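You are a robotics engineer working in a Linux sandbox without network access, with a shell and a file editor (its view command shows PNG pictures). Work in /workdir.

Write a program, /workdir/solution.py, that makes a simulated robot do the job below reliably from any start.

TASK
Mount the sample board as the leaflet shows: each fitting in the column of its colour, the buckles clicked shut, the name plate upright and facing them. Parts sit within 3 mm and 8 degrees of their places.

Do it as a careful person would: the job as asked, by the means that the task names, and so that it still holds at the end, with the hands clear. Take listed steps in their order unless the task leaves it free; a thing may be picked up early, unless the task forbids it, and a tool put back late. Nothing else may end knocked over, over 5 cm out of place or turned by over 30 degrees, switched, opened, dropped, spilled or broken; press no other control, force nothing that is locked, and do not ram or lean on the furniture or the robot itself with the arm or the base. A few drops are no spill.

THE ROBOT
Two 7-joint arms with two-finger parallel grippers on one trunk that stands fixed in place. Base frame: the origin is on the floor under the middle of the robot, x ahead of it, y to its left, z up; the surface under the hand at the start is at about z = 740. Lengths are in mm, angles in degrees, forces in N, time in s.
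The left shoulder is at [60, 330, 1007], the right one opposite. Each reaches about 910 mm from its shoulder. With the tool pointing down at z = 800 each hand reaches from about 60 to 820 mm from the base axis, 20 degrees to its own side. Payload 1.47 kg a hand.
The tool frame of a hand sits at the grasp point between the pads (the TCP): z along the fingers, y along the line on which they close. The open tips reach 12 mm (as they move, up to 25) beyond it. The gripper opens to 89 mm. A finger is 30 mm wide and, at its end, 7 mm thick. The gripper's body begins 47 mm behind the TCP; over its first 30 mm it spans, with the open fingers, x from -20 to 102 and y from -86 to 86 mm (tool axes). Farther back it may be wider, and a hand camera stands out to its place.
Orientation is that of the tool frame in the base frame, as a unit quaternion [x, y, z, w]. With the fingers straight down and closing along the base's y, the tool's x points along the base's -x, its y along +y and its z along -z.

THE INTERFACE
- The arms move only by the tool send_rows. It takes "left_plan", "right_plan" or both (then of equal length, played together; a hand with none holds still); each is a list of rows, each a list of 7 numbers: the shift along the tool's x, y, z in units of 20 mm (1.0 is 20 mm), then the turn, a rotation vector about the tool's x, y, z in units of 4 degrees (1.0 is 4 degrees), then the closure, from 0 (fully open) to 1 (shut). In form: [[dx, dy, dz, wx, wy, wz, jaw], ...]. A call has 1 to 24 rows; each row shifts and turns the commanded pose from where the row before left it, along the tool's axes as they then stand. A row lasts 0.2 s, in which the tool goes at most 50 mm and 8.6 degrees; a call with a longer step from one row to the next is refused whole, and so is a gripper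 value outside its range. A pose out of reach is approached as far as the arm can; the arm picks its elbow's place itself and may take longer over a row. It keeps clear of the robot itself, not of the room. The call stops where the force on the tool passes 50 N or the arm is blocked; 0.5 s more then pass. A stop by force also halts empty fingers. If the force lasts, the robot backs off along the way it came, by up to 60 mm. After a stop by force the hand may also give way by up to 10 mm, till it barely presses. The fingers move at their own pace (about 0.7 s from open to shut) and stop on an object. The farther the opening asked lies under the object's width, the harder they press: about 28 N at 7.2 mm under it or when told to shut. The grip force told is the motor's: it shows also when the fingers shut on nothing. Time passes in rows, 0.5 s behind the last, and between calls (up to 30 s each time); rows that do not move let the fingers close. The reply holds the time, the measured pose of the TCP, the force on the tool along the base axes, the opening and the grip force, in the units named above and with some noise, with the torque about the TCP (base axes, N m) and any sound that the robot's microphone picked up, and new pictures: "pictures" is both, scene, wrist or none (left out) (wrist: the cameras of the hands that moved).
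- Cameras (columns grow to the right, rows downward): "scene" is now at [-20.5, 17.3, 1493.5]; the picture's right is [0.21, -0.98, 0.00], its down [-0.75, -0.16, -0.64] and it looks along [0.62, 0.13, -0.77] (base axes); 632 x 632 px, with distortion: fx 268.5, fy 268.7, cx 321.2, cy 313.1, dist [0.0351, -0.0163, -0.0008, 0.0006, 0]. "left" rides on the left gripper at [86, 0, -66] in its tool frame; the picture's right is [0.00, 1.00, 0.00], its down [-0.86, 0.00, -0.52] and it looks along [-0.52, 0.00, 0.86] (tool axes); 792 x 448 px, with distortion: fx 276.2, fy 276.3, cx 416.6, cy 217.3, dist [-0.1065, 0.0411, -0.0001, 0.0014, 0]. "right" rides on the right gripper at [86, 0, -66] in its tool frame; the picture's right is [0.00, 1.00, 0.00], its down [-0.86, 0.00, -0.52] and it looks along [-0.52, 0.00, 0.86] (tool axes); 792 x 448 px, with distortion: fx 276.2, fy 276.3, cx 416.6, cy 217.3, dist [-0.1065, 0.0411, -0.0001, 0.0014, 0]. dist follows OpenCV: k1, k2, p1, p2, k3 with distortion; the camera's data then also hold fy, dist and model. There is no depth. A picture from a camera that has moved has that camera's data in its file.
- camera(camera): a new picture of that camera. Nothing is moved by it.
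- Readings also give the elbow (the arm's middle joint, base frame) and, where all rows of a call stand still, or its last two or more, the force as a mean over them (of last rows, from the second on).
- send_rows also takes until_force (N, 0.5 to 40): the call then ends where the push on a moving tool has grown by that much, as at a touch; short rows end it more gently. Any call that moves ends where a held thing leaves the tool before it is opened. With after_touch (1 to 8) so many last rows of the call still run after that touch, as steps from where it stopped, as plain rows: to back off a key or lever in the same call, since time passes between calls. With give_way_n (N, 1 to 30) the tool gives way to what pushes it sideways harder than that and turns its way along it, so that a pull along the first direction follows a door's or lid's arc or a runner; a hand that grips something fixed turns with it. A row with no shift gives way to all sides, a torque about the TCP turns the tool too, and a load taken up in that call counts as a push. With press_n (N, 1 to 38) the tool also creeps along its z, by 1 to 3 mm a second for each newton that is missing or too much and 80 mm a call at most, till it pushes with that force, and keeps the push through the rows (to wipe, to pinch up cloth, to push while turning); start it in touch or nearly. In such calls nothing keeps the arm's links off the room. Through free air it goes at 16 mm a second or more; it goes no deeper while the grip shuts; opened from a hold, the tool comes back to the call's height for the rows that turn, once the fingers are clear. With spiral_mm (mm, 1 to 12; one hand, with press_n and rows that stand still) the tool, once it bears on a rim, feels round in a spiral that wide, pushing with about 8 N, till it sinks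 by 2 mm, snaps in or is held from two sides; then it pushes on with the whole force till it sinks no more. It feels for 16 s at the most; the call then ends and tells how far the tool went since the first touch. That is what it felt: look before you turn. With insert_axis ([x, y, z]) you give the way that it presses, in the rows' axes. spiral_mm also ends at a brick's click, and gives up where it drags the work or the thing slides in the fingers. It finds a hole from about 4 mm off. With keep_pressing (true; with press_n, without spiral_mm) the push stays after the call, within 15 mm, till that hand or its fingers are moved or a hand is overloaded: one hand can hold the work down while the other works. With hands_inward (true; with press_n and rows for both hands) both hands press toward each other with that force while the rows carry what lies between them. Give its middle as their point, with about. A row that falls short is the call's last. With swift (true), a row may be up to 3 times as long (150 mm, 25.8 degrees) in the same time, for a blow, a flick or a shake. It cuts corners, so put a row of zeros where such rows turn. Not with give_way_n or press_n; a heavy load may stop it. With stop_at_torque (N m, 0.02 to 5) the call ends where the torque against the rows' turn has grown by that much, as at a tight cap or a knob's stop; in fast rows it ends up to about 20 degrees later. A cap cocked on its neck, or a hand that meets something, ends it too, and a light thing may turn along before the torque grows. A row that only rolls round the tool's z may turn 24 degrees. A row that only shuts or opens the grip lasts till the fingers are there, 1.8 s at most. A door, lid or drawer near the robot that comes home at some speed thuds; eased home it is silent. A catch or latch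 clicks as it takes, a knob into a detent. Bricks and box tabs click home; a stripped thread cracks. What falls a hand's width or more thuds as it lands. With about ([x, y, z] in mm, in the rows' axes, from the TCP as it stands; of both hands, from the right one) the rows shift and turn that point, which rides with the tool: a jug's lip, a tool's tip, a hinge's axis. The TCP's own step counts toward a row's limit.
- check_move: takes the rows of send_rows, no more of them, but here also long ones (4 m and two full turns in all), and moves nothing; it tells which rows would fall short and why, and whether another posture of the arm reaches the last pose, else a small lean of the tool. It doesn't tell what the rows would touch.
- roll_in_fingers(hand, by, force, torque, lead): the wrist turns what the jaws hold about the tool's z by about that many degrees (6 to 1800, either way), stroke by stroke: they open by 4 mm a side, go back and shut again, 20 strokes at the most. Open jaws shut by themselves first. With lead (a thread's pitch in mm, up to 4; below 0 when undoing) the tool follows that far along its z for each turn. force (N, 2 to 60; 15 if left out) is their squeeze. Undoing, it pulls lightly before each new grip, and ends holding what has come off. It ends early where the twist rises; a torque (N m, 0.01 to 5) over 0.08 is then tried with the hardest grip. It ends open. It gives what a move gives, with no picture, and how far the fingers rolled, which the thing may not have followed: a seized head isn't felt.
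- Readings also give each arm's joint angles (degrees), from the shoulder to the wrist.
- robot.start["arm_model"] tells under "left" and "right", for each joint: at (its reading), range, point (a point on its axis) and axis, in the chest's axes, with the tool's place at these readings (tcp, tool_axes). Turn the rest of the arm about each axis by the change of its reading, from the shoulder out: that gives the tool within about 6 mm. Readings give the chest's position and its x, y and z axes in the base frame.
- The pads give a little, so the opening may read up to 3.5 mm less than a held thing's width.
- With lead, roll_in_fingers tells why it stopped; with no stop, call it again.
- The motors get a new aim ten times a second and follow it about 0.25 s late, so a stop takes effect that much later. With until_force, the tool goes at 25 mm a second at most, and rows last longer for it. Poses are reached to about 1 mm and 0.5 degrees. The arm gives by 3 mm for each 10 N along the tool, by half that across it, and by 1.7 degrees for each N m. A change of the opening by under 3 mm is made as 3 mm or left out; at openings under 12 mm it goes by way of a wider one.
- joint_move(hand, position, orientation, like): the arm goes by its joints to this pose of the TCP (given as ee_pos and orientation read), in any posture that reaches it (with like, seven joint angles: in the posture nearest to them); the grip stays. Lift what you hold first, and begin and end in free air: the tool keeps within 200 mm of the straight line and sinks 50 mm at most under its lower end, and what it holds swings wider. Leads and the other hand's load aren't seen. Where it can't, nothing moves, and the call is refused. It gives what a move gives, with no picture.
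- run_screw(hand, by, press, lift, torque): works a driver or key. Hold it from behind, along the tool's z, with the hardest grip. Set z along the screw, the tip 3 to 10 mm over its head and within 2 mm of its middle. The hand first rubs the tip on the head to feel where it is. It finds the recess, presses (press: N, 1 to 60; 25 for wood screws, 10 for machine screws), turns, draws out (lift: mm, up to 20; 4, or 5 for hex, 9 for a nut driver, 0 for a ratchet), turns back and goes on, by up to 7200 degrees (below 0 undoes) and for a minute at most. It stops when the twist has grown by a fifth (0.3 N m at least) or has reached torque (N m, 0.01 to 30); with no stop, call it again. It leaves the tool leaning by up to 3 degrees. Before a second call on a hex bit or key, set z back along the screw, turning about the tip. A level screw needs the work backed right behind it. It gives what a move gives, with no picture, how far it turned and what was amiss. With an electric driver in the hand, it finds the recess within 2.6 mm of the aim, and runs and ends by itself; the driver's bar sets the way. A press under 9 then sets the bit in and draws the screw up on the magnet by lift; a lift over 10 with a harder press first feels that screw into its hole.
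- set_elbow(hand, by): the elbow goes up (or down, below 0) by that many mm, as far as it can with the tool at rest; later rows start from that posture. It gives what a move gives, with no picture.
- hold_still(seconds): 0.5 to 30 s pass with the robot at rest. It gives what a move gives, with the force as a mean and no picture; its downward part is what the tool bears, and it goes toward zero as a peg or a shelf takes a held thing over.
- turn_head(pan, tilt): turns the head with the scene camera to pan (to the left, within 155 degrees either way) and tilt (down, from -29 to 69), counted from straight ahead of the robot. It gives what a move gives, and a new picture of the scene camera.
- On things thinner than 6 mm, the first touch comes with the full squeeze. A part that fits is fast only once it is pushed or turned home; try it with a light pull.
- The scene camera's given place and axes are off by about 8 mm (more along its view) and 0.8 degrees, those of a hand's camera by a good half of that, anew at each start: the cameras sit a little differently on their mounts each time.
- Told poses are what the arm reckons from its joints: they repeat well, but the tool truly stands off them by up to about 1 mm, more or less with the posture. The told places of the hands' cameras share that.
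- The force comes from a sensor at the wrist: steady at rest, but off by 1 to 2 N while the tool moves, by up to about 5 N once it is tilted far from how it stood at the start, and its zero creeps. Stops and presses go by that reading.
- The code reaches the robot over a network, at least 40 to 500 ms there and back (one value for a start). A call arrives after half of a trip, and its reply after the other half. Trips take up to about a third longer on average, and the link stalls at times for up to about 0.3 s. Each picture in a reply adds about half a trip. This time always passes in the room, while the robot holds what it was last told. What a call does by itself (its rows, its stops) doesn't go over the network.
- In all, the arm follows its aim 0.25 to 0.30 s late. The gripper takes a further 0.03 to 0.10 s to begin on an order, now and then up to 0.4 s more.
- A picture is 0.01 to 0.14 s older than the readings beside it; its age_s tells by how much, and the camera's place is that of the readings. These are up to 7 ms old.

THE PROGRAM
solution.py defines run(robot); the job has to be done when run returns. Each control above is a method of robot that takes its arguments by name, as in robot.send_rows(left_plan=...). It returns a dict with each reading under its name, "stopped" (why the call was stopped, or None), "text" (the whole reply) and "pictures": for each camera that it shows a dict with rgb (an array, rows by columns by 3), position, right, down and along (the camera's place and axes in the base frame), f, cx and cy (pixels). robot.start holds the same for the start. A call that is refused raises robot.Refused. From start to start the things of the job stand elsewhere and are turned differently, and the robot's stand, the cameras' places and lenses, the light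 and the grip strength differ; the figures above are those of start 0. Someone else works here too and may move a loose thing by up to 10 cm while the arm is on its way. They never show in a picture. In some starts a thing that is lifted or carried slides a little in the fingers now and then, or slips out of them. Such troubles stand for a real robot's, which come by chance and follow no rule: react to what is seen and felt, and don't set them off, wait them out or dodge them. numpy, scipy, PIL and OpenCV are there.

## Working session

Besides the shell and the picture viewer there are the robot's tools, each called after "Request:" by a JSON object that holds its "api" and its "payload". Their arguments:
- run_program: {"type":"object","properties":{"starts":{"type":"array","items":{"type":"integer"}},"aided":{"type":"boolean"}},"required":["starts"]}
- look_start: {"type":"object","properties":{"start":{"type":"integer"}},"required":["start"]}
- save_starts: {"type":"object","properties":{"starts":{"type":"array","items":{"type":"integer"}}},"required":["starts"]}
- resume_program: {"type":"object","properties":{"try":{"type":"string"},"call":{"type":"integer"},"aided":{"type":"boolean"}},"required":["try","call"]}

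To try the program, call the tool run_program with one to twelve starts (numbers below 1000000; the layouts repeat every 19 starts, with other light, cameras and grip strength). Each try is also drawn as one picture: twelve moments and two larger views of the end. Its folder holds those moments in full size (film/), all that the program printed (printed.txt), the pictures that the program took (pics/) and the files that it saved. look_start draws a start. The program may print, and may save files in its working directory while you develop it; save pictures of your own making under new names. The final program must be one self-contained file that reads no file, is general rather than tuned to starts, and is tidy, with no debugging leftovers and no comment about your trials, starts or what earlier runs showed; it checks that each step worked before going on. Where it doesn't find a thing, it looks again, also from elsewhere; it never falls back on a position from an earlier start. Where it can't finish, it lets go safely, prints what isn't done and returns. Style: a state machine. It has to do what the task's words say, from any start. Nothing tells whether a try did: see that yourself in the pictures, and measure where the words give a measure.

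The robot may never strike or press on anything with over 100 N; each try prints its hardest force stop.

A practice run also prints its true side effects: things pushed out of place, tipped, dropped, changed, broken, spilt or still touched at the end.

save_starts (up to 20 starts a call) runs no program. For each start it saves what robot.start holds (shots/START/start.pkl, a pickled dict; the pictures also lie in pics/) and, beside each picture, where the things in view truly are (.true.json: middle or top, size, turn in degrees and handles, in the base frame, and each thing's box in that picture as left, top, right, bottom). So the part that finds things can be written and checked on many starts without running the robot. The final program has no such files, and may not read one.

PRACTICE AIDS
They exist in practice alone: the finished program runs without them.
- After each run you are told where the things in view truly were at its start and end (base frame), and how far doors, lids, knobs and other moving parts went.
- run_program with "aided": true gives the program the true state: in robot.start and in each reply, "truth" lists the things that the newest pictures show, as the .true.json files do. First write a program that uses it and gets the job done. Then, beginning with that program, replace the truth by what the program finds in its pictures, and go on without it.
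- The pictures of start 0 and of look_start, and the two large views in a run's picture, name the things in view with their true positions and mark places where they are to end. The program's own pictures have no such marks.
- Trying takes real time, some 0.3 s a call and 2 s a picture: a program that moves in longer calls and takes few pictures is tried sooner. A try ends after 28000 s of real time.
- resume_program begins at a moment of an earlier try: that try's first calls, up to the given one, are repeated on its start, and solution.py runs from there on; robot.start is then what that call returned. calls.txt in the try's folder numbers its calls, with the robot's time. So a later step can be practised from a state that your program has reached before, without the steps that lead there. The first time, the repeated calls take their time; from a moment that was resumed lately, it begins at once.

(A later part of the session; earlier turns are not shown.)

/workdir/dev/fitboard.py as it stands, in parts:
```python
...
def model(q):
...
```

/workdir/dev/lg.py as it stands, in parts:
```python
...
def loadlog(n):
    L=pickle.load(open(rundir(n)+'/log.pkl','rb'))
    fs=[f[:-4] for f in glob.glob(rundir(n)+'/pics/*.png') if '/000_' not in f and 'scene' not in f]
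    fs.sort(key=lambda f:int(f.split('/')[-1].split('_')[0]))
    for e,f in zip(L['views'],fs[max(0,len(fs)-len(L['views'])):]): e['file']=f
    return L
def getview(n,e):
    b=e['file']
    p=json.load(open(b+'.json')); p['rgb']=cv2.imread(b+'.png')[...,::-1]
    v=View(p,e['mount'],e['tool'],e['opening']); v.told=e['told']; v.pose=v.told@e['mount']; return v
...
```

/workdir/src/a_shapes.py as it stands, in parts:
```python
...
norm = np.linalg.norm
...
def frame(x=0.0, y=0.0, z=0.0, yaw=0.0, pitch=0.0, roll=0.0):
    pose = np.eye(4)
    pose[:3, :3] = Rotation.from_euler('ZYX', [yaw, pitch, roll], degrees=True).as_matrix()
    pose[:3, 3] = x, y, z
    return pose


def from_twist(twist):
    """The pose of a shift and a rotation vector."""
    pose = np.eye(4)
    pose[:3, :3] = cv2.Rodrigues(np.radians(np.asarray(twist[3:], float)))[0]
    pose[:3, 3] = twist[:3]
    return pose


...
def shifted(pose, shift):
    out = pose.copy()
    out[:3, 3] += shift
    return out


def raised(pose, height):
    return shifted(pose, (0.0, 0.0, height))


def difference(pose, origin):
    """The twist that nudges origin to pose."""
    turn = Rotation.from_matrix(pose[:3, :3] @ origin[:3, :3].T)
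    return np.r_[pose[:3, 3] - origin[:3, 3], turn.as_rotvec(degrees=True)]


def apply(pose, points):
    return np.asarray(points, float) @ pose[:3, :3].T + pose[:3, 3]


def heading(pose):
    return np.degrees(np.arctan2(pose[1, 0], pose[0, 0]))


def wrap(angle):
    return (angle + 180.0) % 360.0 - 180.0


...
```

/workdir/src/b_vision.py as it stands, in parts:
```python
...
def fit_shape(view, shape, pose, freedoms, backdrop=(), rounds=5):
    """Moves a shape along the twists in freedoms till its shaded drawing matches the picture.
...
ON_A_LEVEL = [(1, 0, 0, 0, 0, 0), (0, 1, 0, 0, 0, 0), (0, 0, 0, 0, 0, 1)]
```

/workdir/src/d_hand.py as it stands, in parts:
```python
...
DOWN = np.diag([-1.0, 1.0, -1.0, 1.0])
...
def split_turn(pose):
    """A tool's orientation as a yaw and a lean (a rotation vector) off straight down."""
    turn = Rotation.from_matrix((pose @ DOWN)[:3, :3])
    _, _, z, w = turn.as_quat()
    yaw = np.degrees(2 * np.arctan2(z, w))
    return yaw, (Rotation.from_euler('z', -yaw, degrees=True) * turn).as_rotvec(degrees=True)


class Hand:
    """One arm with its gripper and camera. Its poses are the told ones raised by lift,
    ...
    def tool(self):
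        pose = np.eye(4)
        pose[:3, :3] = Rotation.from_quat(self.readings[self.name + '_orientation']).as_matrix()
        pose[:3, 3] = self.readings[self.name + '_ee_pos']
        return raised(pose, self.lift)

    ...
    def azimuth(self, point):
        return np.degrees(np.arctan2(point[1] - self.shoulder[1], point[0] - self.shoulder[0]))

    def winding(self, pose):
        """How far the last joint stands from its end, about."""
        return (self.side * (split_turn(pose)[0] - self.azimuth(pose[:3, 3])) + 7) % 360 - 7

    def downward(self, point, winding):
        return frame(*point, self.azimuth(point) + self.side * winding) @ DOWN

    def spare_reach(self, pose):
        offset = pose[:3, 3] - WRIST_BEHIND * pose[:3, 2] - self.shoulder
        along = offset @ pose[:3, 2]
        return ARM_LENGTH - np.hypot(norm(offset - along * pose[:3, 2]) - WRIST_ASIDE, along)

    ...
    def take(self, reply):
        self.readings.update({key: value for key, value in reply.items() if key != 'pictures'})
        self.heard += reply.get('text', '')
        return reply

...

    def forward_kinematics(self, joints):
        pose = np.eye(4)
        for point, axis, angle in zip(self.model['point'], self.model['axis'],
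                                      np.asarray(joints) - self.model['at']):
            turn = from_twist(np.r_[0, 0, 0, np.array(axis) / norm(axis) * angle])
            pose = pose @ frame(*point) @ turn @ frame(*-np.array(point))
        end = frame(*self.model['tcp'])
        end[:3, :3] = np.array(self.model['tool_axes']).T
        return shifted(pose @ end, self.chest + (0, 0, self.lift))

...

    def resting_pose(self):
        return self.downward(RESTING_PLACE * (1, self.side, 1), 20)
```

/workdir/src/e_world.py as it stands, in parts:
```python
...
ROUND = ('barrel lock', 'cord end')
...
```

```bash
cd /workdir && cut -c1-190 runs/007*/printed.txt | grep -v '^left_\|^right_\|^ *$' | sed -n 26,215p
```

```text
    orange buckle prong [ 652.63 -302.47  740.     17.36] 1.004 0.0
[57-60] t=144 cpu=0.5 approach name plate right J=[19, 52, -18, 62, 15, 68, -165]
    plan RELAY [535.  -5. 756.] cost 9.342 gripyaw 90 pitch 0 open 22.0 facing 577.142 [ 735.08 -223.6   740.     -0.     -0.   -103.24]
    grasped 9.9 10.0 [-0.23 -0.97  0.   -0.   -0.   -0.2 ] [ 0.22 -0.9  -0.53 -0.2   0.25 -0.2 ] [-0.5 -0.2  0. ]
[70-75] t=176 cpu=0.0 grasp name plate right J=[20, 58, -18, 63, 18, 62, -166]
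[75-78] t=187 cpu=0.0 carry name plate right J=[83, 54, -63, 99, 53, 63, 93]
[78-81] t=192 cpu=0.0 set_down name plate right J=[84, 52, -64, 98, 51, 64, 94]
[81-87] t=210 cpu=0.4 approach name plate left J=[17, 30, 21, 99, -13, 53, -46]
    plan mounts cost 1.833 gripyaw 90 pitch 0 open 22.0 facing 577.142 [533.96  -4.72 756.     0.     0.     0.58]
    grasped 9.9 10.0 [ 0.23  0.   -0.   -0.    0.    0.07] [ 0.24 -0.38 -0.72 -0.32 -0.    0.07] [0.7 0.3 0.4]
[87-91] t=217 cpu=0.0 grasp name plate left J=[18, 35, 20, 101, -15, 47, -45]
[91-93] t=221 cpu=0.0 carry name plate left J=[14, 59, 16, 54, -14, 68, -62]
    board [ 0.08  0.31  0.67  0.11 -0.01  0.1 ] 9.9
    aligned False [-0.53  0.03 11.51 -0.19  0.25 -0.15]
    seated [ 0.47 -0.17  0.21 -0.11  0.01 -0.15] [1.1 0.6 3.7] [-0.03, 0.06, 0.01]
[93-104] t=236 cpu=0.1 seat name plate left J=[14, 58, 16, 54, -14, 69, -62]
    verify [-0.1  -0.37  0.    0.   -0.   -0.1 ] 0.747
[104-106] t=238 cpu=0.1 verify name plate left J=[14, 58, 16, 52, -14, 72, -62]
[106-109] t=247 cpu=0.2 approach white barrel lock right J=[-2, 57, 2, 51, -2, 72, -71]
    plan mounts cost 1.125 gripyaw 180 pitch 0 open 28.0 facing 0.659 [ 761.21 -338.41  740.      0.      0.     65.86]
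    grasped 15.8 16 [-0.04  0.02 -0.   -0.    0.    0.  ] [-0.31 -0.29  0.38 -0.19 -0.12  0.06] [-0.1 -0.5  0. ]
[118-122] t=276 cpu=0.0 grasp white barrel lock right J=[-2, 62, 2, 54, -2, 64, -66]
[122-124] t=283 cpu=0.0 carry white barrel lock right J=[16, 61, 24, 53, -22, 69, -144]
    board [-0.17 -0.66  0.01  0.    0.06 -0.04] 15.8
    aligned True [ 0.08  0.15 10.38 -0.08  0.18 -0.3 ]
    seated [ 0.28  0.65  0.28  0.03  0.18 -0.3 ] [ 0.8  1.1 -0.6] [0.07, -0.04, 0.0]
[124-129] t=290 cpu=0.1 seat white barrel lock right J=[16, 60, 24, 52, -22, 71, -144]
    verify [ 1.36  0.57 -0.    0.    0.    0.74] 0.896
[129-131] t=292 cpu=0.1 verify white barrel lock right J=[17, 60, 24, 51, -21, 73, -144]
[131-135] t=302 cpu=0.1 approach purple barrel lock left J=[-8, 20, 53, 123, -22, 47, -13]
    plan mounts cost 1.476 gripyaw 180 pitch 0 open 28.0 facing 0.823 [415.55   2.62 740.     0.     0.   -71.79]
    grasped 15.8 16 [ 1.03  0.34  0.   -0.    0.    0.  ] [ 0.95  0.18 -0.41 -0.2  -0.28  0.09] [0.7 0.4 0.3]
[144-148] t=331 cpu=0.0 grasp purple barrel lock left J=[0, 28, 43, 124, -32, 38, -7]
[148-150] t=337 cpu=0.0 carry purple barrel lock left J=[-9, 62, 52, 70, -48, 70, -137]
    board [0.01 0.78 0.01 0.03 0.05 0.09] 15.8
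    aligned False [ 0.49  0.18 10.36  0.52  0.02 -0.22]
    seated [ 0.39 -0.32  0.06  0.4   0.02 -0.22] [-0.2  0.6  3.7] [-0.03, 0.13, 0.01]
[150-161] t=351 cpu=0.1 seat purple barrel lock left J=[-9, 60, 52, 69, -46, 71, -138]
    verify [ 0.86 -0.18 -0.   -0.    0.   -0.12] 0.668
[161-163] t=353 cpu=0.1 verify purple barrel lock left J=[-9, 59, 52, 69, -45, 73, -138]
[163-165] t=359 cpu=0.4 find_front orange barrel lock left J=[41, 66, 28, 36, -26, 82, 22]
[165-170] t=370 cpu=0.3 approach orange barrel lock left J=[35, 68, 47, 40, -43, 82, -145]
    plan mounts cost 0.051 gripyaw 180 pitch 0 open 28.0 facing 0.692 [ 505.76 -221.91  740.      0.      0.    151.8 ]
    grasped 15.8 16 [ 0.1   0.18 -0.   -0.   -0.    0.  ] [ 0.44  0.01 -0.51 -0.19 -0.31  0.07] [0.6 0.  0.3]
[180-184] t=400 cpu=0.0 grasp orange barrel lock left J=[33, 72, 45, 47, -44, 74, -142]
[184-186] t=406 cpu=0.0 carry orange barrel lock left J=[-19, 53, 47, 82, -42, 63, -144]
    board [ 0.24  0.6  -0.08 -0.02  0.03  0.07] 15.8
    aligned True [ 0.16 -0.14 10.06 -0.3  -0.24  0.15]
    seated [-0.24 -0.44  6.56 -0.3  -0.12  0.15] [0.3 0.1 0.4] [0.0, 0.1, 0.01]
    STOP 190 send_rows stopped in row 2 (left hand): it sank and bears again, or is held from two sides; the commanded pose is now the measured one
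    spiral [-1.54 -0.44 -0.14  0.04 -0.12  0.15] [0.3 0.2 1.8] time_s: 413.3
[186-192] t=415 cpu=0.1 seat orange barrel lock left J=[-20, 52, 48, 82, -41, 63, -145]
    verify [ 0.97  0.07 -0.    0.   -0.    0.13] 0.712
[192-194] t=417 cpu=0.1 verify orange barrel lock left J=[-20, 50, 48, 81, -40, 66, -146]
[194-196] t=421 cpu=0.9 approach white cord end left J=[-43, 34, 56, 109, -34, 55, -151]
    plan RELAY [565. 115. 756.] cost 9.047 gripyaw 0 pitch 0 open 27.7 facing 0.0 [594.79 271.77 740.     0.     0.     0.  ]
    grasped 14.9 15.7 [-0.    0.58  0.   -0.   -0.    0.  ] [-0.39  0.53  0.5   0.11  0.    0.34] [0.4 0.1 0.2]
[206-211] t=452 cpu=0.0 grasp white cord end left J=[-37, 42, 48, 110, -42, 48, -146]
[211-213] t=456 cpu=0.0 carry white cord end left J=[-21, 41, 50, 108, -41, 51, -130]
[213-216] t=460 cpu=0.0 set_down white cord end left J=[-22, 40, 52, 107, -39, 53, -131]
[216-221] t=474 cpu=0.2 approach white cord end right J=[23, 52, 31, 65, -26, 69, -66]
    plan mounts cost 1.047 gripyaw -60 pitch 0 open 27.7 facing 0.0 [565.23 113.97 756.     0.     0.    -0.  ]
    grasped 15.5 15.7 [-0.37 -0.21  0.    0.   -0.   -0.  ] [-0.53  0.23 -0.12  0.17  0.3  -0.1 ] [-0.4 -0.2 -0.2]
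[221-225] t=481 cpu=0.0 grasp white cord end right J=[23, 57, 30, 68, -28, 62, -66]
[225-227] t=485 cpu=0.0 carry white cord end right J=[4, 60, 36, 63, -33, 68, -126]
    board [-0.29 -0.52  0.32  0.04  0.   -0.06] 15.5
    aligned True [-0.22  0.04 16.26  0.23  0.11  0.05]
    seated [ 0.38  0.54 -0.34  0.21 -0.01  0.05] [1.8 0.9 1.4] [0.03, -0.15, 0.0]
[227-237] t=500 cpu=0.1 seat white cord end right J=[4, 59, 36, 63, -33, 68, -126]
    verify [-0.72  0.18 -0.   -0.    0.    1.94] 0.958
[237-239] t=501 cpu=0.1 verify white cord end right J=[4, 57, 37, 62, -32, 70, -126]
[239-242] t=513 cpu=0.9 approach purple cord end right J=[17, 14, -12, 121, 4, 45, 138]
    plan RELAY [ 520. -170.  740.] cost 11.742 gripyaw 45 pitch 0 open 27.7 facing 0.0 [ 552.15 -283.63  740.      0.      0.      0.  ]
    grasped 15.5 15.7 [ 0.3 -0.3  0.   0.   0.  -0. ] [-0.25 -0.67  0.28 -0.17 -0.19  0.03] [-0.6 -0.2 -0.3]
[252-257] t=544 cpu=0.0 grasp purple cord end right J=[14, 23, -9, 123, 6, 34, 136]
[257-259] t=548 cpu=0.0 carry purple cord end right J=[25, 21, -6, 125, 3, 34, 152]
[259-262] t=553 cpu=0.0 set_down purple cord end right J=[25, 19, -6, 125, 3, 37, 152]
[262-267] t=569 cpu=0.3 approach purple cord end left J=[33, 52, 26, 64, -22, 68, -153]
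    plan mounts cost 3.744 gripyaw -30 pitch 0 open 23.7 facing 0.0 [ 520.2  -167.91  740.      0.      0.     -0.26]
    grasped 15.2 15.7 [-0.16 -0.28  0.   -0.    0.    0.  ] [-0.7   0.11  0.1  -0.08  0.14 -0.01] [ 0.8  0.3 -0.1]
[267-273] t=578 cpu=0.0 grasp purple cord end left J=[33, 58, 24, 66, -24, 61, -152]
[273-275] t=583 cpu=0.0 carry purple cord end left J=[13, 55, 19, 65, -18, 64, -147]
    board [ 0.06  0.65  0.02  0.03 -0.02  0.09] 15.2
    aligned True [ 0.09  0.16 15.86 -0.01  0.05  0.21]
    seated [-0.21 -0.04 -0.34 -0.12  0.05  0.1 ] [-0.1 -0.7  0.5] [-0.07, 0.08, 0.01]
[275-282] t=594 cpu=0.1 seat purple cord end left J=[13, 54, 20, 64, -17, 64, -147]
    verify [ 0.3   0.24 -0.   -0.   -0.   -1.39] 0.912
[282-284] t=596 cpu=0.1 verify purple cord end left J=[13, 53, 20, 63, -17, 66, -147]
[284-289] t=613 cpu=0.9 approach orange cord end right J=[14, 11, -13, 126, 4, 44, 134]
    plan RELAY [ 520. -155.  740.] cost 9.212 gripyaw 45 pitch 0 open 27.7 facing 0.0 [ 532.94 -318.08  740.      0.      0.      0.  ]
    grasped 15.5 15.7 [-0.05  0.05 -0.    0.    0.   -0.  ] [-0.14  0.18  0.78 -0.32 -0.13  0.18] [-0.9 -0.2 -0.3]
[299-303] t=644 cpu=0.0 grasp orange cord end right J=[16, 21, -14, 128, 9, 32, 130]
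[303-305] t=648 cpu=0.0 carry orange cord end right J=[29, 22, -8, 124, 5, 35, 152]
[305-308] t=652 cpu=0.0 set_down orange cord end right J=[30, 20, -9, 124, 5, 37, 152]
    STOP 310 send_rows stopped in row 14 (right hand): the arm was blocked (forearm on something outside); the commanded pose is now the measured one
[308-315] t=674 cpu=0.5 approach orange cord end left J=[-103, -62, 122, 65, 49, 77, 85]
    plan mounts cost 1.686 gripyaw 240 pitch 0 open 27.7 facing 0.0 [ 520.09 -155.26  740.      0.      0.     -0.  ]
[315-320] t=682 cpu=0.0 grasp orange cord end left J=[-102, -65, 123, 68, 52, 72, 84]
[320-322] t=685 cpu=0.2 approach orange cord end left J=[-103, -60, 124, 66, 48, 76, 70]
    plan mounts cost 0.632 gripyaw 225 pitch 0 open 27.7 facing 0.0 None
[322-327] t=701 cpu=0.3 search orange cord end left J=[-13, -43, -2, 156, -2, 68, -158]
[327-329] t=707 cpu=0.9 approach orange cord end right J=[33, 7, -22, 131, 4, 42, -172]
    plan RELAY [ 520. -170.  740.] cost 9.577 gripyaw 0 pitch 0 open 27.7 facing 0.0 [ 500.81 -243.92  740.      0.      0.      0.  ]
    grasped 15.2 15.7 [ 0.    0.46 -0.    0.   -0.   -0.  ] [ 0.09  0.62  0.58 -0.34  0.   -0.11] [-0.7 -0.4 -0.9]
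[329-335] t=716 cpu=0.0 grasp orange cord end right J=[30, 18, -18, 133, 10, 30, -176]
[335-337] t=720 cpu=0.0 carry orange cord end right J=[32, 22, -13, 125, 8, 34, -166]
[337-340] t=725 cpu=0.0 set_down orange cord end right J=[32, 19, -13, 124, 7, 37, -165]
[340-345] t=738 cpu=0.2 approach orange cord end left J=[31, 53, 29, 63, -24, 70, 163]
    plan mounts cost 1.577 gripyaw -75 pitch 0 open 27.7 facing 0.0 [ 520.08 -169.92  740.      0.      0.      0.  ]
    grasped 14.9 15.7 [-0.69 -0.18  0.    0.   -0.    0.  ] [-0.48 -0.28  0.4  -0.36  0.28 -0.05] [0.2 0.1 0.5]
[345-349] t=745 cpu=0.0 grasp orange cord end left J=[30, 59, 28, 66, -27, 61, 165]
[349-351] t=751 cpu=0.0 carry orange cord end left J=[0, 48, 24, 78, -20, 58, 162]
    board [ 0.32  0.62  0.21 -0.02 -0.04  0.07] 14.9
    aligned False [ 0.27 -0.04 16.26  0.41  0.13  0.37]
    seated [ 0.27 -0.24 -0.34  0.41  0.13  0.37] [-1.   0.9  3.2] [-0.05, 0.02, 0.01]
[351-362] t=766 cpu=0.1 seat orange cord end left J=[1, 47, 22, 78, -19, 58, 162]
    verify [ 0.41 -0.34  0.    0.   -0.   -7.65] 0.928
[362-364] t=768 cpu=0.1 verify orange cord end left J=[1, 45, 22, 78, -18, 61, 162]
[364-367] t=774 cpu=0.2 approach white strap ring left J=[-46, 8, 17, 129, -4, 43, 95]
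    plan mounts cost 1.351 gripyaw 0 pitch 0 open 59.0 facing 0.0 [462.27 551.42 740.     0.     0.   -58.75]
    grasped 46.9 47.0 [-0.38 -0.23  0.    0.    0.   -0.33] [-0.39 -0.04 -0.5  -0.26  0.01 -0.33] [0.1 0.6 0.5]
[377-382] t=804 cpu=0.0 grasp white strap ring left J=[-45, 19, 16, 131, -10, 31, 98]
[382-385] t=817 cpu=0.0 carry white strap ring left J=[2, 66, 55, 67, -52, 72, -125]
    board [-0.51  1.    0.18  0.06  0.05  0.07] 46.9
    aligned True [-0.11 -0.14  9.66  0.2  -0.18  0.23]
    seated [ 0.09 -0.34 -0.04  0.08 -0.18  0.11] [0.1 0.5 1. ] [-0.06, -0.02, 0.01]
[385-391] t=826 cpu=0.1 seat white strap ring left J=[2, 64, 55, 67, -51, 72, -126]
    verify [ 0.04 -0.04  0.   -0.    0.    0.02] 0.88
[391-393] t=828 cpu=0.1 verify white strap ring left J=[2, 63, 56, 66, -50, 74, -126]
[393-395] t=833 cpu=0.3 approach purple strap ring left J=[-56, 35, 42, 99, -27, 56, -62]
    plan mounts cost 0.555 gripyaw 0 pitch 0 open 53.0 facing 0.0 [594.37 542.49 740.     0.     0.   122.61]
    grasped 40.9 41.0 [-0.16 -0.1  -0.   -0.   -0.    0.26] [-0.03 -0.32  0.11 -0.06 -0.1   0.26] [-0.2  0.5  0.8]
[404-409] t=863 cpu=0.0 grasp purple strap ring left J=[-53, 43, 37, 101, -33, 48, -57]
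[409-411] t=870 cpu=0.0 carry purple strap ring left J=[-14, 58, 56, 83, -51, 66, -129]
    board [ 0.22  1.14 -0.04  0.06 -0.    0.1 ] 40.9
    aligned False [ 0.52 -0.66  9.33 -0.23 -0.21 -0.15]
    seated [ 0.72 -0.66 -0.07 -0.12 -0.21 -0.15] [-0.1  0.2  2.8] [-0.01, 0.03, 0.02]
[411-422] t=884 cpu=0.1 seat purple strap ring left J=[-14, 58, 58, 83, -51, 67, -129]
    verify [-0.18  0.1  -0.    0.   -0.   -0.65] 0.805
[422-424] t=886 cpu=0.1 verify purple strap ring left J=[-15, 56, 59, 83, -50, 69, -130]
[424-427] t=897 cpu=0.2 approach orange strap ring left J=[-17, 39, -1, 82, 0, 59, 133]
    plan mounts cost 2.209 gripyaw 0 pitch 0 open 46.0 facing 0.0 [667.28 524.64 740.     0.     0.   -28.95]
    grasped 34.0 34.0 [-0.15 -0.27  0.   -0.   -0.   -0.12] [ 0.12 -0.38 -0.66 -0.14 -0.08 -0.12] [0.  0.3 0.5]
[438-442] t=928 cpu=0.0 grasp orange strap ring left J=[-18, 46, 0, 84, 0, 50, 133]
[442-445] t=940 cpu=0.0 carry orange strap ring left J=[-28, 54, 58, 94, -51, 62, -134]
    board [ 0.28  0.8  -0.02  0.04  0.02  0.07] 34.0
    aligned True [-0.01 -0.12  9.18  0.28  0.01  0.11]
    seated [ 0.69 -0.22  0.18  0.27  0.12  0.11] [-0.1  0.4  0.9] [-0.06, -0.02, 0.01]
[445-452] t=950 cpu=0.1 seat orange strap ring left J=[-28, 52, 58, 94, -50, 63, -135]
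    verify [ 0.18  0.21 -0.   -0.    0.    0.21] 0.856
[452-454] t=952 cpu=0.1 verify orange strap ring left J=[-28, 51, 60, 93, -48, 65, -136]
[454-459] t=965 cpu=0.3 approach white strap slider right J=[23, 23, -13, 108, 6, 49, -110]
    plan mounts cost 1.857 gripyaw 180 pitch 0 open 58.0 facing 0.0 [ 595.36 -218.19  740.      0.      0.    117.37]
    grasped 45.9 46.0 [-0.21 -0.11  0.    0.    0.    0.11] [-0.26 -0.01  0.06  0.    0.    0.11] [-0.2  0.1 -0.6]
[469-476] t=998 cpu=0.0 grasp white strap slider right J=[21, 32, -9, 110, 8, 39, -111]
[476-478] t=1003 cpu=0.0 carry white strap slider right J=[28, 39, 3, 90, -2, 50, -149]
    board [-0.16 -0.6   0.03 -0.01  0.06 -0.05] 45.9
    aligned False [-0.91 -0.02 10.65 -0.1   0.05  0.35]
    seated [-0.21 -0.02  0.05  0.01 -0.06  0.35] [1.1 0.3 2.2] [-0.01, -0.02, 0.01]
[478-489] t=1017 cpu=0.1 seat white strap slider right J=[27, 38, 4, 91, -3, 51, -149]
    verify [ 1.02  1.09 -0.    0.    0.    0.01] 0.865
[489-491] t=1019 cpu=0.1 verify white strap slider right J=[26, 36, 4, 90, -3, 54, -149]
[491-494] t=1030 cpu=0.2 approach purple strap slider left J=[-2, 49, 4, 65, -3, 66, -57]
    plan mounts cost 2.227 gripyaw 0 pitch 0 open 52.0 facing 0.0 [736.72 325.5  740.     0.     0.   120.38]
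    grasped 39.9 40.0 [-0.05 -0.03  0.   -0.    0.   -0.12] [-0.12  0.3  -0.32 -0.14  0.21 -0.12] [-0.2  0.1  0.9]
[503-509] t=1060 cpu=0.0 grasp purple strap slider left J=[-4, 56, 6, 67, -6, 58, -57]
[509-511] t=1067 cpu=0.0 carry purple strap slider left J=[1, 40, 30, 96, -24, 52, -139]
    board [ 0.12  0.77 -0.03  0.07 -0.    0.05] 39.9
    aligned True [-0.2   0.15 11.53  0.02  0.22  0.13]
    seated [ 0.5  -0.15 -0.17  0.02  0.1   0.13] [-1.   0.8  4.3] [-0.01, -0.06, 0.02]
[511-517] t=1075 cpu=0.1 seat purple strap slider left J=[1, 39, 31, 96, -24, 52, -139]
    verify [-0.73  0.01  0.   -0.   -0.   -0.05] 0.782
[517-519] t=1077 cpu=0.1 verify purple strap slider left J=[0, 37, 31, 95, -23, 54, -140]
[519-521] t=1081 cpu=0.3 approach orange strap slider left J=[-22, -9, 21, 148, 5, 40, -113]
    plan mounts cost 1.379 gripyaw 0 pitch 0 open 45.0 facing 0.0 [425.18 332.11 740.     0.     0.    70.77]
    grasped 32.7 33.0 [-0.12  0.04 -0.    0.   -0.    0.02] [-0.28 -0.21 -0.31 -0.03 -0.16  0.02] [-0.2  0.2  1.2]
[531-537] t=1112 cpu=0.0 grasp orange strap slider left J=[-16, 5, 16, 151, -4, 24, -107]
[537-539] t=1119 cpu=0.0 carry orange strap slider left J=[-8, 33, 28, 106, -21, 46, -149]
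    board [ 0.2   0.66 -0.29  0.06  0.02  0.03] 32.7
    aligned True [ 0.07  0.17 10.99 -0.01  0.35 -0.2 ]
    seated [ 0.87 -0.13 -0.01 -0.13  0.24 -0.2 ] [0.  0.2 1.5] [-0.03, -0.05, 0.01]
[539-544] t=1126 cpu=0.1 seat orange strap slider left J=[-9, 32, 29, 106, -20, 48, -150]
    verify [-0.54  0.05 -0.    0.   -0.   -0.37] 0.81
[544-546] t=1128 cpu=0.1 verify orange strap slider left J=[-9, 30, 30, 105, -18, 50, -151]
[546-548] t=1132 cpu=0.2 approach white buckle housing left J=[-30, 10, 28, 128, -6, 43, -168]
    plan mounts cost 0.169 gripyaw 0 pitch 0 open 60.0 facing 0.0 None
[548-551] t=1141 cpu=0.3 search white buckle housing left J=[-18, 3, 13, 116, -1, 61, 36]
[551-554] t=1150 cpu=0.1 approach white buckle housing left J=[-29, 10, 27, 127, -7, 44, -167]
    plan mounts cost 0.666 gripyaw 0 pitch 0 open 60.0 facing 0.0 [527.39 351.51 740.     0.     0.     9.02]
    grasped 47.9 48.0 [ 0.09 -0.57 -0.    0.   -0.   -0.3 ] [-0.22 -0.64  0.63  0.14 -0.33 -0.3 ] [ 0.2 -0.1  0.7]
```

View /workdir/runs/007_start0/film.png

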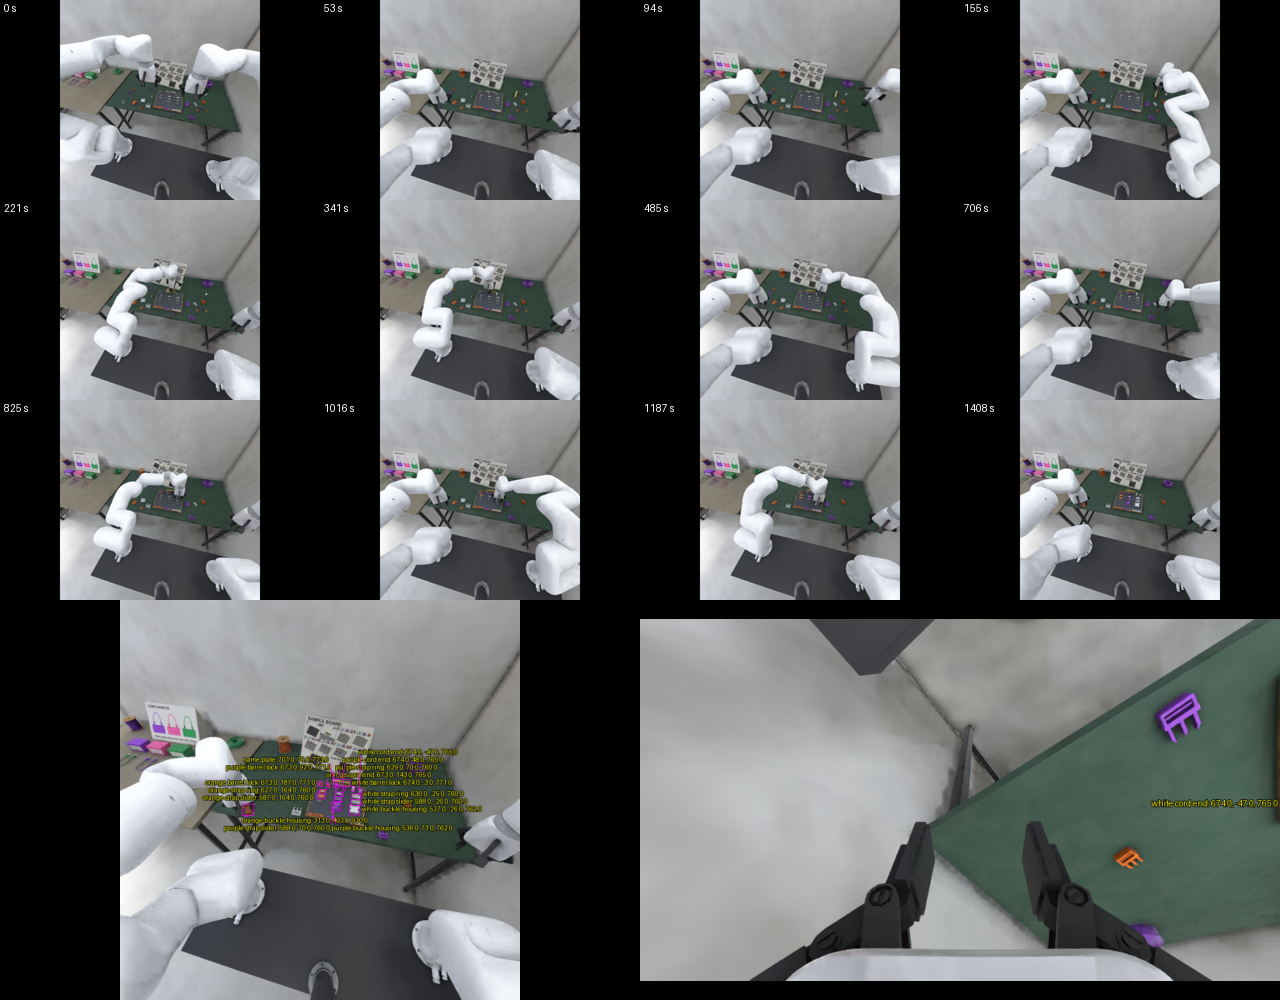

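```bash
cd /workdir && cut -c1-190 runs/007*/printed.txt | grep -v '^left_\|^right_\|^ *$' | sed -n 216,240p; sed -n '305,316p;320,328p' runs/007*/calls.txt | cut -c1-260
```

```text
[564-569] t=1181 cpu=0.0 grasp white buckle housing left J=[-26, 21, 23, 130, -16, 32, -162]
[569-571] t=1186 cpu=0.0 carry white buckle housing left J=[11, 40, 31, 95, -26, 52, -127]
    board [ 0.03  1.13 -0.11  0.06  0.05  0.1 ] 47.9
    aligned False [-0.33 -0.75 10.87  0.19 -0.16  0.2 ]
    seated [-0.43 -0.85 -0.53  0.19 -0.16  0.31] [ 0.3 -0.3  1.2] [0.01, 0.02, 0.02]
[571-582] t=1200 cpu=0.1 seat white buckle housing left J=[11, 39, 32, 95, -26, 52, -127]
    verify [-0.22 -0.28  0.   -0.    0.    0.26] 0.979
[582-584] t=1202 cpu=0.1 verify white buckle housing left J=[10, 38, 33, 95, -24, 55, -128]
[584-586] t=1205 cpu=0.1 approach purple buckle housing left J=[27, 59, 32, 53, -28, 74, -142]
    plan mounts cost 0.037 gripyaw 0 pitch 0 open 54.0 facing 0.0 [ 578.34 -134.46  740.      0.      0.    -16.24]
    grasped 41.9 42.0 [-0.14 -0.49  0.   -0.   -0.   -0.2 ] [-0.16 -0.38 -0.25 -0.26 -0.19 -0.2 ] [0.5 0.  0.9]
[596-601] t=1236 cpu=0.0 grasp purple buckle housing left J=[26, 64, 30, 58, -30, 65, -142]
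[601-603] t=1240 cpu=0.0 carry purple buckle housing left J=[-1, 32, 32, 109, -24, 45, -136]
    board [ 0.2   1.1   0.06  0.04 -0.01  0.08] 41.9
    aligned True [-0.11 -0.07 10.85  0.04 -0.07  0.44]
    seated [-0.31  0.13  7.35  0.04 -0.08  0.33] [0.2 0.2 0.9] [-0.01, 0.05, 0.02]
    spiral [-8.21  0.23 -0.25 -0.19 -0.08 -0.36] [-0.9 -3.7  7. ] time_s: 1263.3
[603-611] t=1267 cpu=0.1 seat purple buckle housing left J=[-3, 30, 34, 111, -23, 45, -136]
    verify [-2.25  1.31  0.    0.    0.   -0.6 ] 0.602
[611-613] t=1268 cpu=0.1 verify purple buckle housing left J=[-4, 27, 36, 111, -21, 48, -137]
[613-616] t=1280 cpu=0.1 approach orange buckle housing left J=[-7, 3, -6, 136, 0, 42, 150]
    plan mounts cost 2.306 gripyaw 0 pitch 0 open 47.0 facing 0.0 [476.32 431.38 740.     0.     0.   -16.89]
    grasped 35.3 35.0 [ 0.16  0.53 -0.   -0.    0.    0.34] [ 0.05  0.55 -0.21  0.02  0.11  0.34] [0.6 0.3 1. ]
[627-631] t=1312 cpu=0.0 grasp orange buckle housing left J=[-6, 14, -8, 138, 4, 28, 147]
[631-634] t=1324 cpu=0.0 carry orange buckle housing left J=[-9, 24, 29, 119, -18, 41, -148]
305 648.1 s send_rows
306 650.3 s send_rows
307 651.4 s send_rows
308 652.3 s send_rows
309 658.0 s send_rows
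310 663.0 s send_rows
311 664.2 s send_rows
312 670.2 s send_rows
313 671.9 s send_rows
314 672.9 s send_rows
315 673.8 s send_rows
316 675.3 s send_rows
320 681.9 s send_rows
321 683.7 s send_rows
322 684.6 s send_rows
323 690.5 s send_rows
324 692.0 s send_rows
325 696.2 s joint_move
326 699.9 s send_rows
327 700.8 s send_rows
328 705.9 s send_rows
```

```bash
cd /workdir && python - <<'EOF'
exec(open('/workdir/dev/lg.py').read())
L=loadlog(7)
for e in L['views']:
    if e['call']>540:
        T={t['name']:t for t in e['truth']}
        print(e['call'],e['state'],e['part'],[(k[:12],T[k]['centre'],T[k]['yaw']) for k in ('name plate','purple strap slider',e['part']) if k in T])
EOF
```

```text
546 verify orange strap slider [('name plate', [708.0, 69.0, 773.0], -90.0), ('purple strap', [594.0, 70.0, 760.0], -90.0), ('orange strap', [594.0, 165.0, 760.0], 90.0)]
548 approach white buckle housing [('name plate', [708.0, 69.0, 773.0], -90.0), ('purple strap', [594.0, 70.0, 760.0], -90.0), ('white buckle', [528.0, 351.0, 746.0], -81.0)]
551 search white buckle housing [('name plate', [708.0, 69.0, 773.0], -90.0), ('purple strap', [594.0, 70.0, 760.0], -90.0), ('white buckle', [528.0, 351.0, 746.0], -81.0)]
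554 approach white buckle housing [('name plate', [708.0, 69.0, 773.0], -90.0), ('purple strap', [594.0, 70.0, 760.0], -90.0), ('white buckle', [528.0, 351.0, 746.0], -81.0)]
556 four white buckle housing [('name plate', [708.0, 69.0, 773.0], -90.0), ('purple strap', [594.0, 70.0, 760.0], -90.0), ('white buckle', [528.0, 351.0, 746.0], -81.0)]
558 four white buckle housing [('name plate', [708.0, 69.0, 773.0], -90.0), ('purple strap', [594.0, 70.0, 760.0], -90.0), ('white buckle', [528.0, 351.0, 746.0], -81.0)]
560 four white buckle housing [('name plate', [708.0, 69.0, 773.0], -90.0), ('purple strap', [594.0, 70.0, 760.0], -90.0), ('white buckle', [528.0, 351.0, 746.0], -81.0)]
562 four white buckle housing [('name plate', [708.0, 69.0, 773.0], -90.0), ('purple strap', [594.0, 70.0, 760.0], -90.0), ('white buckle', [528.0, 351.0, 746.0], -81.0)]
569 grasp white buckle housing [('name plate', [708.0, 69.0, 773.0], -90.0), ('purple strap', [594.0, 70.0, 760.0], -90.0), ('white buckle', [528.0, 351.0, 747.0], -81.0)]
572 seat white buckle housing [('name plate', [708.0, 69.0, 773.0], -90.0), ('purple strap', [594.0, 70.0, 760.0], -90.0), ('white buckle', [545.0, -25.0, 778.0], -90.0)]
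584 verify white buckle housing [('name plate', [708.0, 69.0, 773.0], -90.0), ('purple strap', [594.0, 70.0, 760.0], -90.0), ('white buckle', [543.0, -25.0, 762.0], -89.0)]
586 approach purple buckle housing [('name plate', [708.0, 69.0, 773.0], -90.0), ('purple strap', [594.0, 70.0, 760.0], -90.0), ('purple buckl', [579.0, -135.0, 746.0], -106.0)]
588 four purple buckle housing [('name plate', [708.0, 69.0, 773.0], -90.0), ('purple strap', [594.0, 70.0, 760.0], -90.0), ('purple buckl', [579.0, -135.0, 746.0], -106.0)]
590 four purple buckle housing [('name plate', [708.0, 69.0, 773.0], -90.0), ('purple strap', [594.0, 70.0, 760.0], -90.0), ('purple buckl', [579.0, -135.0, 746.0], -106.0)]
592 four purple buckle housing [('name plate', [708.0, 69.0, 773.0], -90.0), ('purple strap', [594.0, 70.0, 760.0], -90.0), ('purple buckl', [579.0, -135.0, 746.0], -106.0)]
594 four purple buckle housing [('name plate', [708.0, 69.0, 773.0], -90.0), ('purple strap', [594.0, 70.0, 760.0], -90.0), ('purple buckl', [579.0, -135.0, 746.0], -106.0)]
601 grasp purple buckle housing [('name plate', [708.0, 69.0, 773.0], -90.0), ('purple strap', [594.0, 70.0, 760.0], -90.0), ('purple buckl', [579.0, -135.0, 746.0], -107.0)]
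604 seat purple buckle housing [('name plate', [708.0, 69.0, 773.0], -90.0), ('purple strap', [594.0, 70.0, 760.0], -90.0), ('purple buckl', [544.0, 69.0, 776.0], -90.0)]
613 verify purple buckle housing [('name plate', [701.0, 70.0, 773.0], -90.0), ('purple strap', [588.0, 70.0, 760.0], -90.0), ('purple buckl', [536.0, 71.0, 762.0], -91.0)]
616 approach orange buckle housing [('name plate', [701.0, 70.0, 773.0], -90.0), ('purple strap', [588.0, 70.0, 760.0], -90.0), ('orange buckl', [477.0, 431.0, 746.0], -107.0)]
620 four orange buckle housing [('name plate', [701.0, 70.0, 773.0], -90.0), ('purple strap', [588.0, 70.0, 760.0], -90.0), ('orange buckl', [477.0, 431.0, 746.0], -107.0)]
622 four orange buckle housing [('name plate', [701.0, 70.0, 773.0], -90.0), ('purple strap', [588.0, 70.0, 760.0], -90.0), ('orange buckl', [477.0, 431.0, 746.0], -107.0)]
624 four orange buckle housing [('name plate', [701.0, 70.0, 773.0], -90.0), ('purple strap', [588.0, 70.0, 760.0], -90.0), ('orange buckl', [477.0, 431.0, 746.0], -107.0)]
626 four orange buckle housing [('name plate', [701.0, 70.0, 773.0], -90.0), ('purple strap', [588.0, 70.0, 760.0], -90.0), ('orange buckl', [477.0, 431.0, 746.0], -107.0)]
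631 grasp orange buckle housing [('name plate', [701.0, 70.0, 773.0], -90.0), ('purple strap', [588.0, 70.0, 760.0], -90.0), ('orange buckl', [477.0, 431.0, 746.0], -107.0)]
635 seat orange buckle housing [('name plate', [701.0, 70.0, 773.0], -90.0), ('purple strap', [588.0, 70.0, 760.0], -90.0), ('orange buckl', [544.0, 165.0, 776.0], -90.0)]
647 seat orange buckle housing [('name plate', [701.0, 70.0, 773.0], -90.0), ('purple strap', [588.0, 70.0, 760.0], -90.0), ('orange buckl', [543.0, 165.0, 775.0], -90.0)]
657 seat orange buckle housing [('name plate', [701.0, 70.0, 773.0], -90.0), ('purple strap', [588.0, 70.0, 760.0], -90.0), ('orange buckl', [543.0, 164.0, 776.0], -90.0)]
```

```bash
cd /workdir && cat > dev/t6.py <<'EOF'
exec(open('/workdir/dev/lg.py').read())
L=loadlog(7); G={}
for e in L['views']:
    if e['state']=='four': G.setdefault(e['part'],[]).append(e)
for n,es in G.items():
    p=PART[n]; Ps=[];vs=[];sc=[]
    for e in es:
        v=getview(7,e); P,s=fit_shape(v,p.shape,e['parts'][n][0],ON_A_LEVEL[:2] if p.kind in ROUND else ON_A_LEVEL,(),7); Ps.append(P); vs.append(v); sc.append(s)
    m=np.mean([P[:3,3] for P in Ps],0); hm=np.mean([heading(P) for P in Ps])
    D=np.array([np.r_[((P[:3,3]-m)@v.tool[:3,:3])[:2],wrap(heading(P)-hm)] for P,v in zip(Ps,vs)])
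    T={t['name']:t for t in es[0]['truth']}.get(n)
    print(f"{n:24s} {es[0]['hand']:5s} toolx",D[:,0],'tooly',D[:,1],'yaw',D[:,2],'sc',np.array(sc), 'vs truth',None if T is None else m[:2]-T['centre'][:2])
EOF
python dev/t6.py
```

```text
name plate               right toolx [0.36 0.23 0.03 0.1 ] tooly [-0.26  0.   -0.13 -0.33] yaw [-0.01  0.   -0.05  0.06] sc [0.98 0.93 0.98 0.94] vs truth [-1.05 -0.67]
white barrel lock        right toolx [0.68 0.44 0.25 0.35] tooly [-0.28  0.14 -0.19 -0.29] yaw [0. 0. 0. 0.] sc [0.96 0.95 0.91 0.94] vs truth [-0.91 -1.12]
purple barrel lock       left  toolx [0.76 0.54 0.43 0.37] tooly [ 0.16 -0.18 -0.01  0.15] yaw [0. 0. 0. 0.] sc [0.93 0.92 0.87 0.93] vs truth [-0.67  0.19]
orange barrel lock       left  toolx [0.77 0.46 0.53 0.46] tooly [0.11 0.02 0.11 0.26] yaw [0. 0. 0. 0.] sc [0.93 0.92 0.9  0.93] vs truth [-0.4   0.65]
white cord end           left  toolx [ 0.18  0.25 -0.05 -0.02] tooly [ 0.17 -0.14 -0.1   0.09] yaw [0. 0. 0. 0.] sc [0.97 0.98 0.97 0.98] vs truth [-0.82  0.6 ]
purple cord end          right toolx [0.12 0.17 0.05 0.13] tooly [-0.26 -0.1  -0.22 -0.17] yaw [0. 0. 0. 0.] sc [0.96 0.96 0.95 0.95] vs truth [-0.79 -1.37]
orange cord end          right toolx [ 0.1   0.11 -0.08  0.12] tooly [-0.03 -0.07 -0.04 -0.24] yaw [0. 0. 0. 0.] sc [0.96 0.96 0.95 0.94] vs truth [-1.31 -1.07]
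white strap ring         left  toolx [0.21 0.21 0.19 0.36] tooly [0.02 0.17 0.18 0.19] yaw [ 0.28 -0.08 -0.21  0.01] sc [0.97 0.97 0.97 0.97] vs truth [-0.57 -0.01]
purple strap ring        left  toolx [0.26 0.42 0.14 0.3 ] tooly [ 0.11 -0.01  0.    0.1 ] yaw [-0.39  0.07  0.26  0.05] sc [0.96 0.96 0.96 0.96] vs truth [-0.62  0.7 ]
orange strap ring        left  toolx [0.28 0.34 0.53 0.05] tooly [ 0.39 -0.01  0.11 -0.25] yaw [ 0.36  0.3  -0.01 -0.65] sc [0.95 0.95 0.95 0.95] vs truth [-0.78  0.5 ]
white strap slider       right toolx [0.49 0.43 0.49 0.27] tooly [ 0.02 -0.25  0.17 -0.25] yaw [ 0.03  0.04 -0.15  0.08] sc [0.97 0.97 0.97 0.97] vs truth [-1.29 -1.46]
purple strap slider      left  toolx [0.25 0.25 0.03 0.46] tooly [0.06 0.02 0.28 0.24] yaw [ 0.11 -0.03  0.02 -0.1 ] sc [0.96 0.96 0.96 0.95] vs truth [-0.43  0.67]
orange strap slider      left  toolx [0.33 0.6  0.38 0.32] tooly [ 0.02  0.24 -0.26  0.19] yaw [ 0.12 -0.18 -0.08  0.14] sc [0.95 0.95 0.95 0.95] vs truth [-0.65  0.42]
white buckle housing     left  toolx [0.33 0.31 0.52 0.24] tooly [ 0.04  0.08 -0.03 -0.11] yaw [-0.09 -0.09 -0.02  0.2 ] sc [0.99 0.99 0.99 0.99] vs truth [-0.28  0.47]
purple buckle housing    left  toolx [0.34 0.27 0.21 0.17] tooly [-0.01  0.12 -0.11  0.26] yaw [ 0.12 -0.14  0.01  0.01] sc [0.98 0.98 0.98 0.97] vs truth [-0.43  0.4 ]
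orange buckle housing    left  toolx [0.44 0.37 0.32 0.34] tooly [0.08 0.16 0.05 0.27] yaw [-0.09 -0.14  0.1   0.13] sc [0.97 0.98 0.97 0.97] vs truth [-0.05  0.31]
```

```bash
cd /workdir && python - <<'EOF'
s=open('src/d_hand.py').read()
a=s.index("    def forward_kinematics"); b=s.index("    def resting_pose")
s=s[:a]+'''    def kinematics(self, joints):
        """The tool's pose at these joint angles, and its twist for a degree of each joint."""
        pose, pivots, axes = frame(*self.chest + (0, 0, self.lift)), [], []
        for point, axis, angle in zip(np.array(self.model['point']), np.array(self.model['axis']),
                                      np.asarray(joints) - self.model['at']):
            pivots.append(apply(pose, point))
            axes.append(pose[:3, :3] @ axis)
            turn = from_twist(np.r_[0, 0, 0, axis / norm(axis) * angle])
            pose = pose @ shifted(turn, point - apply(turn, point))
        end = frame(*self.model['tcp'])
        end[:3, :3] = np.array(self.model['tool_axes']).T
        tool = pose @ end
        return tool, np.c_[np.radians(np.cross(axes, tool[:3, 3] - pivots)), axes].T

    def posture(self, pose):
        """The joint angles for a pose, with the elbow upright over the line to the tool."""
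        joints = np.array([-self.side * self.azimuth(pose[:3, 3]), 10, 0, 110, 0, 60,
                           self.winding(pose) - 178])
        for _ in range(30):
            tool, slopes = self.kinematics(joints)
            slopes[:, 2] = 0
            step = np.linalg.lstsq(slopes, difference(pose, tool), rcond=1e-4)[0]
            joints += step * min(1, 20 / (norm(step) + 1e-9))
            if norm(step) < 0.02:
                break
        return joints

    def arc(self, start, goal):
        """The poses that a swing passes."""
        a, b = self.posture(start), self.posture(goal)
        count = int(max(np.abs(b - a) / (3, 4, 4, 5, 8, 8, 15))) + 2
        return [self.kinematics(joints)[0] for joints in np.linspace(a, b, count)]

    def swing(self, goal):
        """Goes to a pose by the joints; true if the tool got there."""
        self.parked = False
        reply = self.take(self.robot.joint_move(
            hand=self.name, position=raised(goal, -self.lift)[:3, 3].tolist(),
            orientation=Rotation.from_matrix(goal[:3, :3]).as_quat().tolist(),
            like=self.posture(goal).tolist()))
        self.aim = self.tool if reply['stopped'] else goal
        return not reply['stopped']

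'''+s[b:]
open('src/d_hand.py','w').write(s)
EOF
cat > dev/t7.py <<'EOF'
exec(open('/workdir/dev/lg.py').read())
class R: start=pickle.load(open('/workdir/shots/0/start.pkl','rb'))
for name in('left','right'):
    h=Hand(R,name,dict(R.start)); s=h.side
    for a,b in [((310,400,950,20),(720,50,845,200)),((300,300,845,20),(780,330,845,20)),((280,0,845,20),(700,0,845,320)),((650,-100,845,100),(600,560,845,100)),((400,550,845,100),(650,100,845,100)),((270,330,845,100),(550,0,845,100))]:
        A=h.downward((a[0],a[1]*s,a[2]),a[3]);B=h.downward((b[0],b[1]*s,b[2]),b[3])
        t=time.time(); P=h.arc(A,B); t=time.time()-t
        print(name,h.posture(A),h.posture(B),'z',np.round([p[2,3] for p in P[::2]]),'lean',max(norm(split_turn(p)[1]) for p in P).round(1),round(t,3))
    B=frame(800,100*s,800,90)@frame(roll=30)@DOWN; print(h.posture(B),difference(B,h.kinematics(h.posture(B))[0]),h.spare_reach(B),h.winding(B))
EOF
python dev/t7.py
```

```text
left [ -15.65  -43.21    0.    155.76    0.     67.46 -160.01] [22.99 66.92  0.   32.86  0.   80.24 20.  ] z [ 950.  975.  996. 1011. 1020. 1024. 1022. 1015. 1003.  986.  964.  939.  910.  879.  845.] lean 0.0 0.012
left [   7.11  -37.21    0.    170.87    0.     46.35 -160.02] [  -0.     79.96   -0.      8.83    0.     91.22 -160.  ] z [845. 874. 899. 921. 938. 950. 959. 963. 963. 959. 952. 941. 928. 912. 894. 875. 855.] lean 0.0 0.018
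left [  56.3    -2.55    0.    142.1     0.     40.46 -160.01] [ 27.28  75.93   0.    16.26   0.    87.81 140.  ] z [845. 858. 868. 875. 881. 884. 884. 883. 880. 876. 870. 862. 854. 845.] lean 0.0 0.016
left [ 36.08  76.13  -0.    16.12   0.    87.76 -80.  ] [-23.08  29.64   0.    97.31   0.    53.06 -80.01] z [843. 846. 849. 851. 852. 853. 853. 853. 851. 848. 845.] lean 0.0 0.015
left [-32.91  -1.1    0.   140.43   0.    40.69 -80.01] [ 21.29  38.66  -0.    82.55   0.    58.8  -80.01] z [845. 850. 854. 857. 858. 858. 857. 855. 852. 848.] lean 0.0 0.007
left [ -0.02 -48.3    0.   176.23   0.    52.08 -80.02] [ 33.95  30.34   0.    96.19   0.    53.48 -80.01] z [845. 869. 888. 901. 910. 912. 910. 901. 887. 869. 845.] lean 0.0 0.008
[ 14.93  75.77   0.    21.54   5.74 106.69 -74.72] [151.59 -46.34  -6.29  -0.62   5.36   0.31] -183.10647526950652 107.2658094950146
right [ -15.65  -43.22   -0.    155.76    0.     67.47 -160.01] [22.99 67.   -0.   32.71  0.   80.3  19.99] z [ 950.  975.  996. 1011. 1020. 1024. 1023. 1015. 1003.  986.  964.  939.  910.  879.  845.] lean 0.0 0.011
right [   7.12  -37.23    0.    170.87    0.     46.36 -160.01] [   0.     74.56   -0.     18.8     0.     86.64 -160.  ] z [845. 874. 898. 919. 935. 946. 953. 956. 955. 949. 940. 928. 913. 896. 876. 856.] lean 0.0 0.017
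right [  56.31   -2.56   -0.    142.1    -0.     40.47 -160.  ] [ 27.28  72.44  -0.    22.74   0.    84.66 140.  ] z [845. 858. 867. 875. 880. 882. 882. 880. 876. 870. 863. 854. 845.] lean 0.2 0.011
right [ 36.09  76.13  -0.    16.12   0.    87.75 -80.01] [-23.07  29.65  -0.    97.29   0.    53.06 -80.  ] z [843. 846. 849. 851. 852. 853. 853. 853. 851. 848. 845.] lean 0.0 0.014
right [-32.91  -1.09  -0.   140.41  -0.    40.69 -80.01] [ 21.3   38.68   0.    82.52   0.    58.8  -80.01] z [845. 850. 854. 857. 858. 858. 857. 855. 852. 848.] lean 0.0 0.007
right [ -0.01 -48.29  -0.   176.21   0.    52.08 -80.01] [ 33.96  30.35   0.    96.17   0.    53.48 -80.  ] z [845. 869. 888. 901. 910. 912. 910. 901. 887. 869. 845.] lean 0.0 0.008
[ 14.94  75.77  -0.    21.54   5.74 106.68 105.27] [151.64  46.36  -6.28   0.62   5.37  -0.31] -183.10647526950652 287.2658094950146
```

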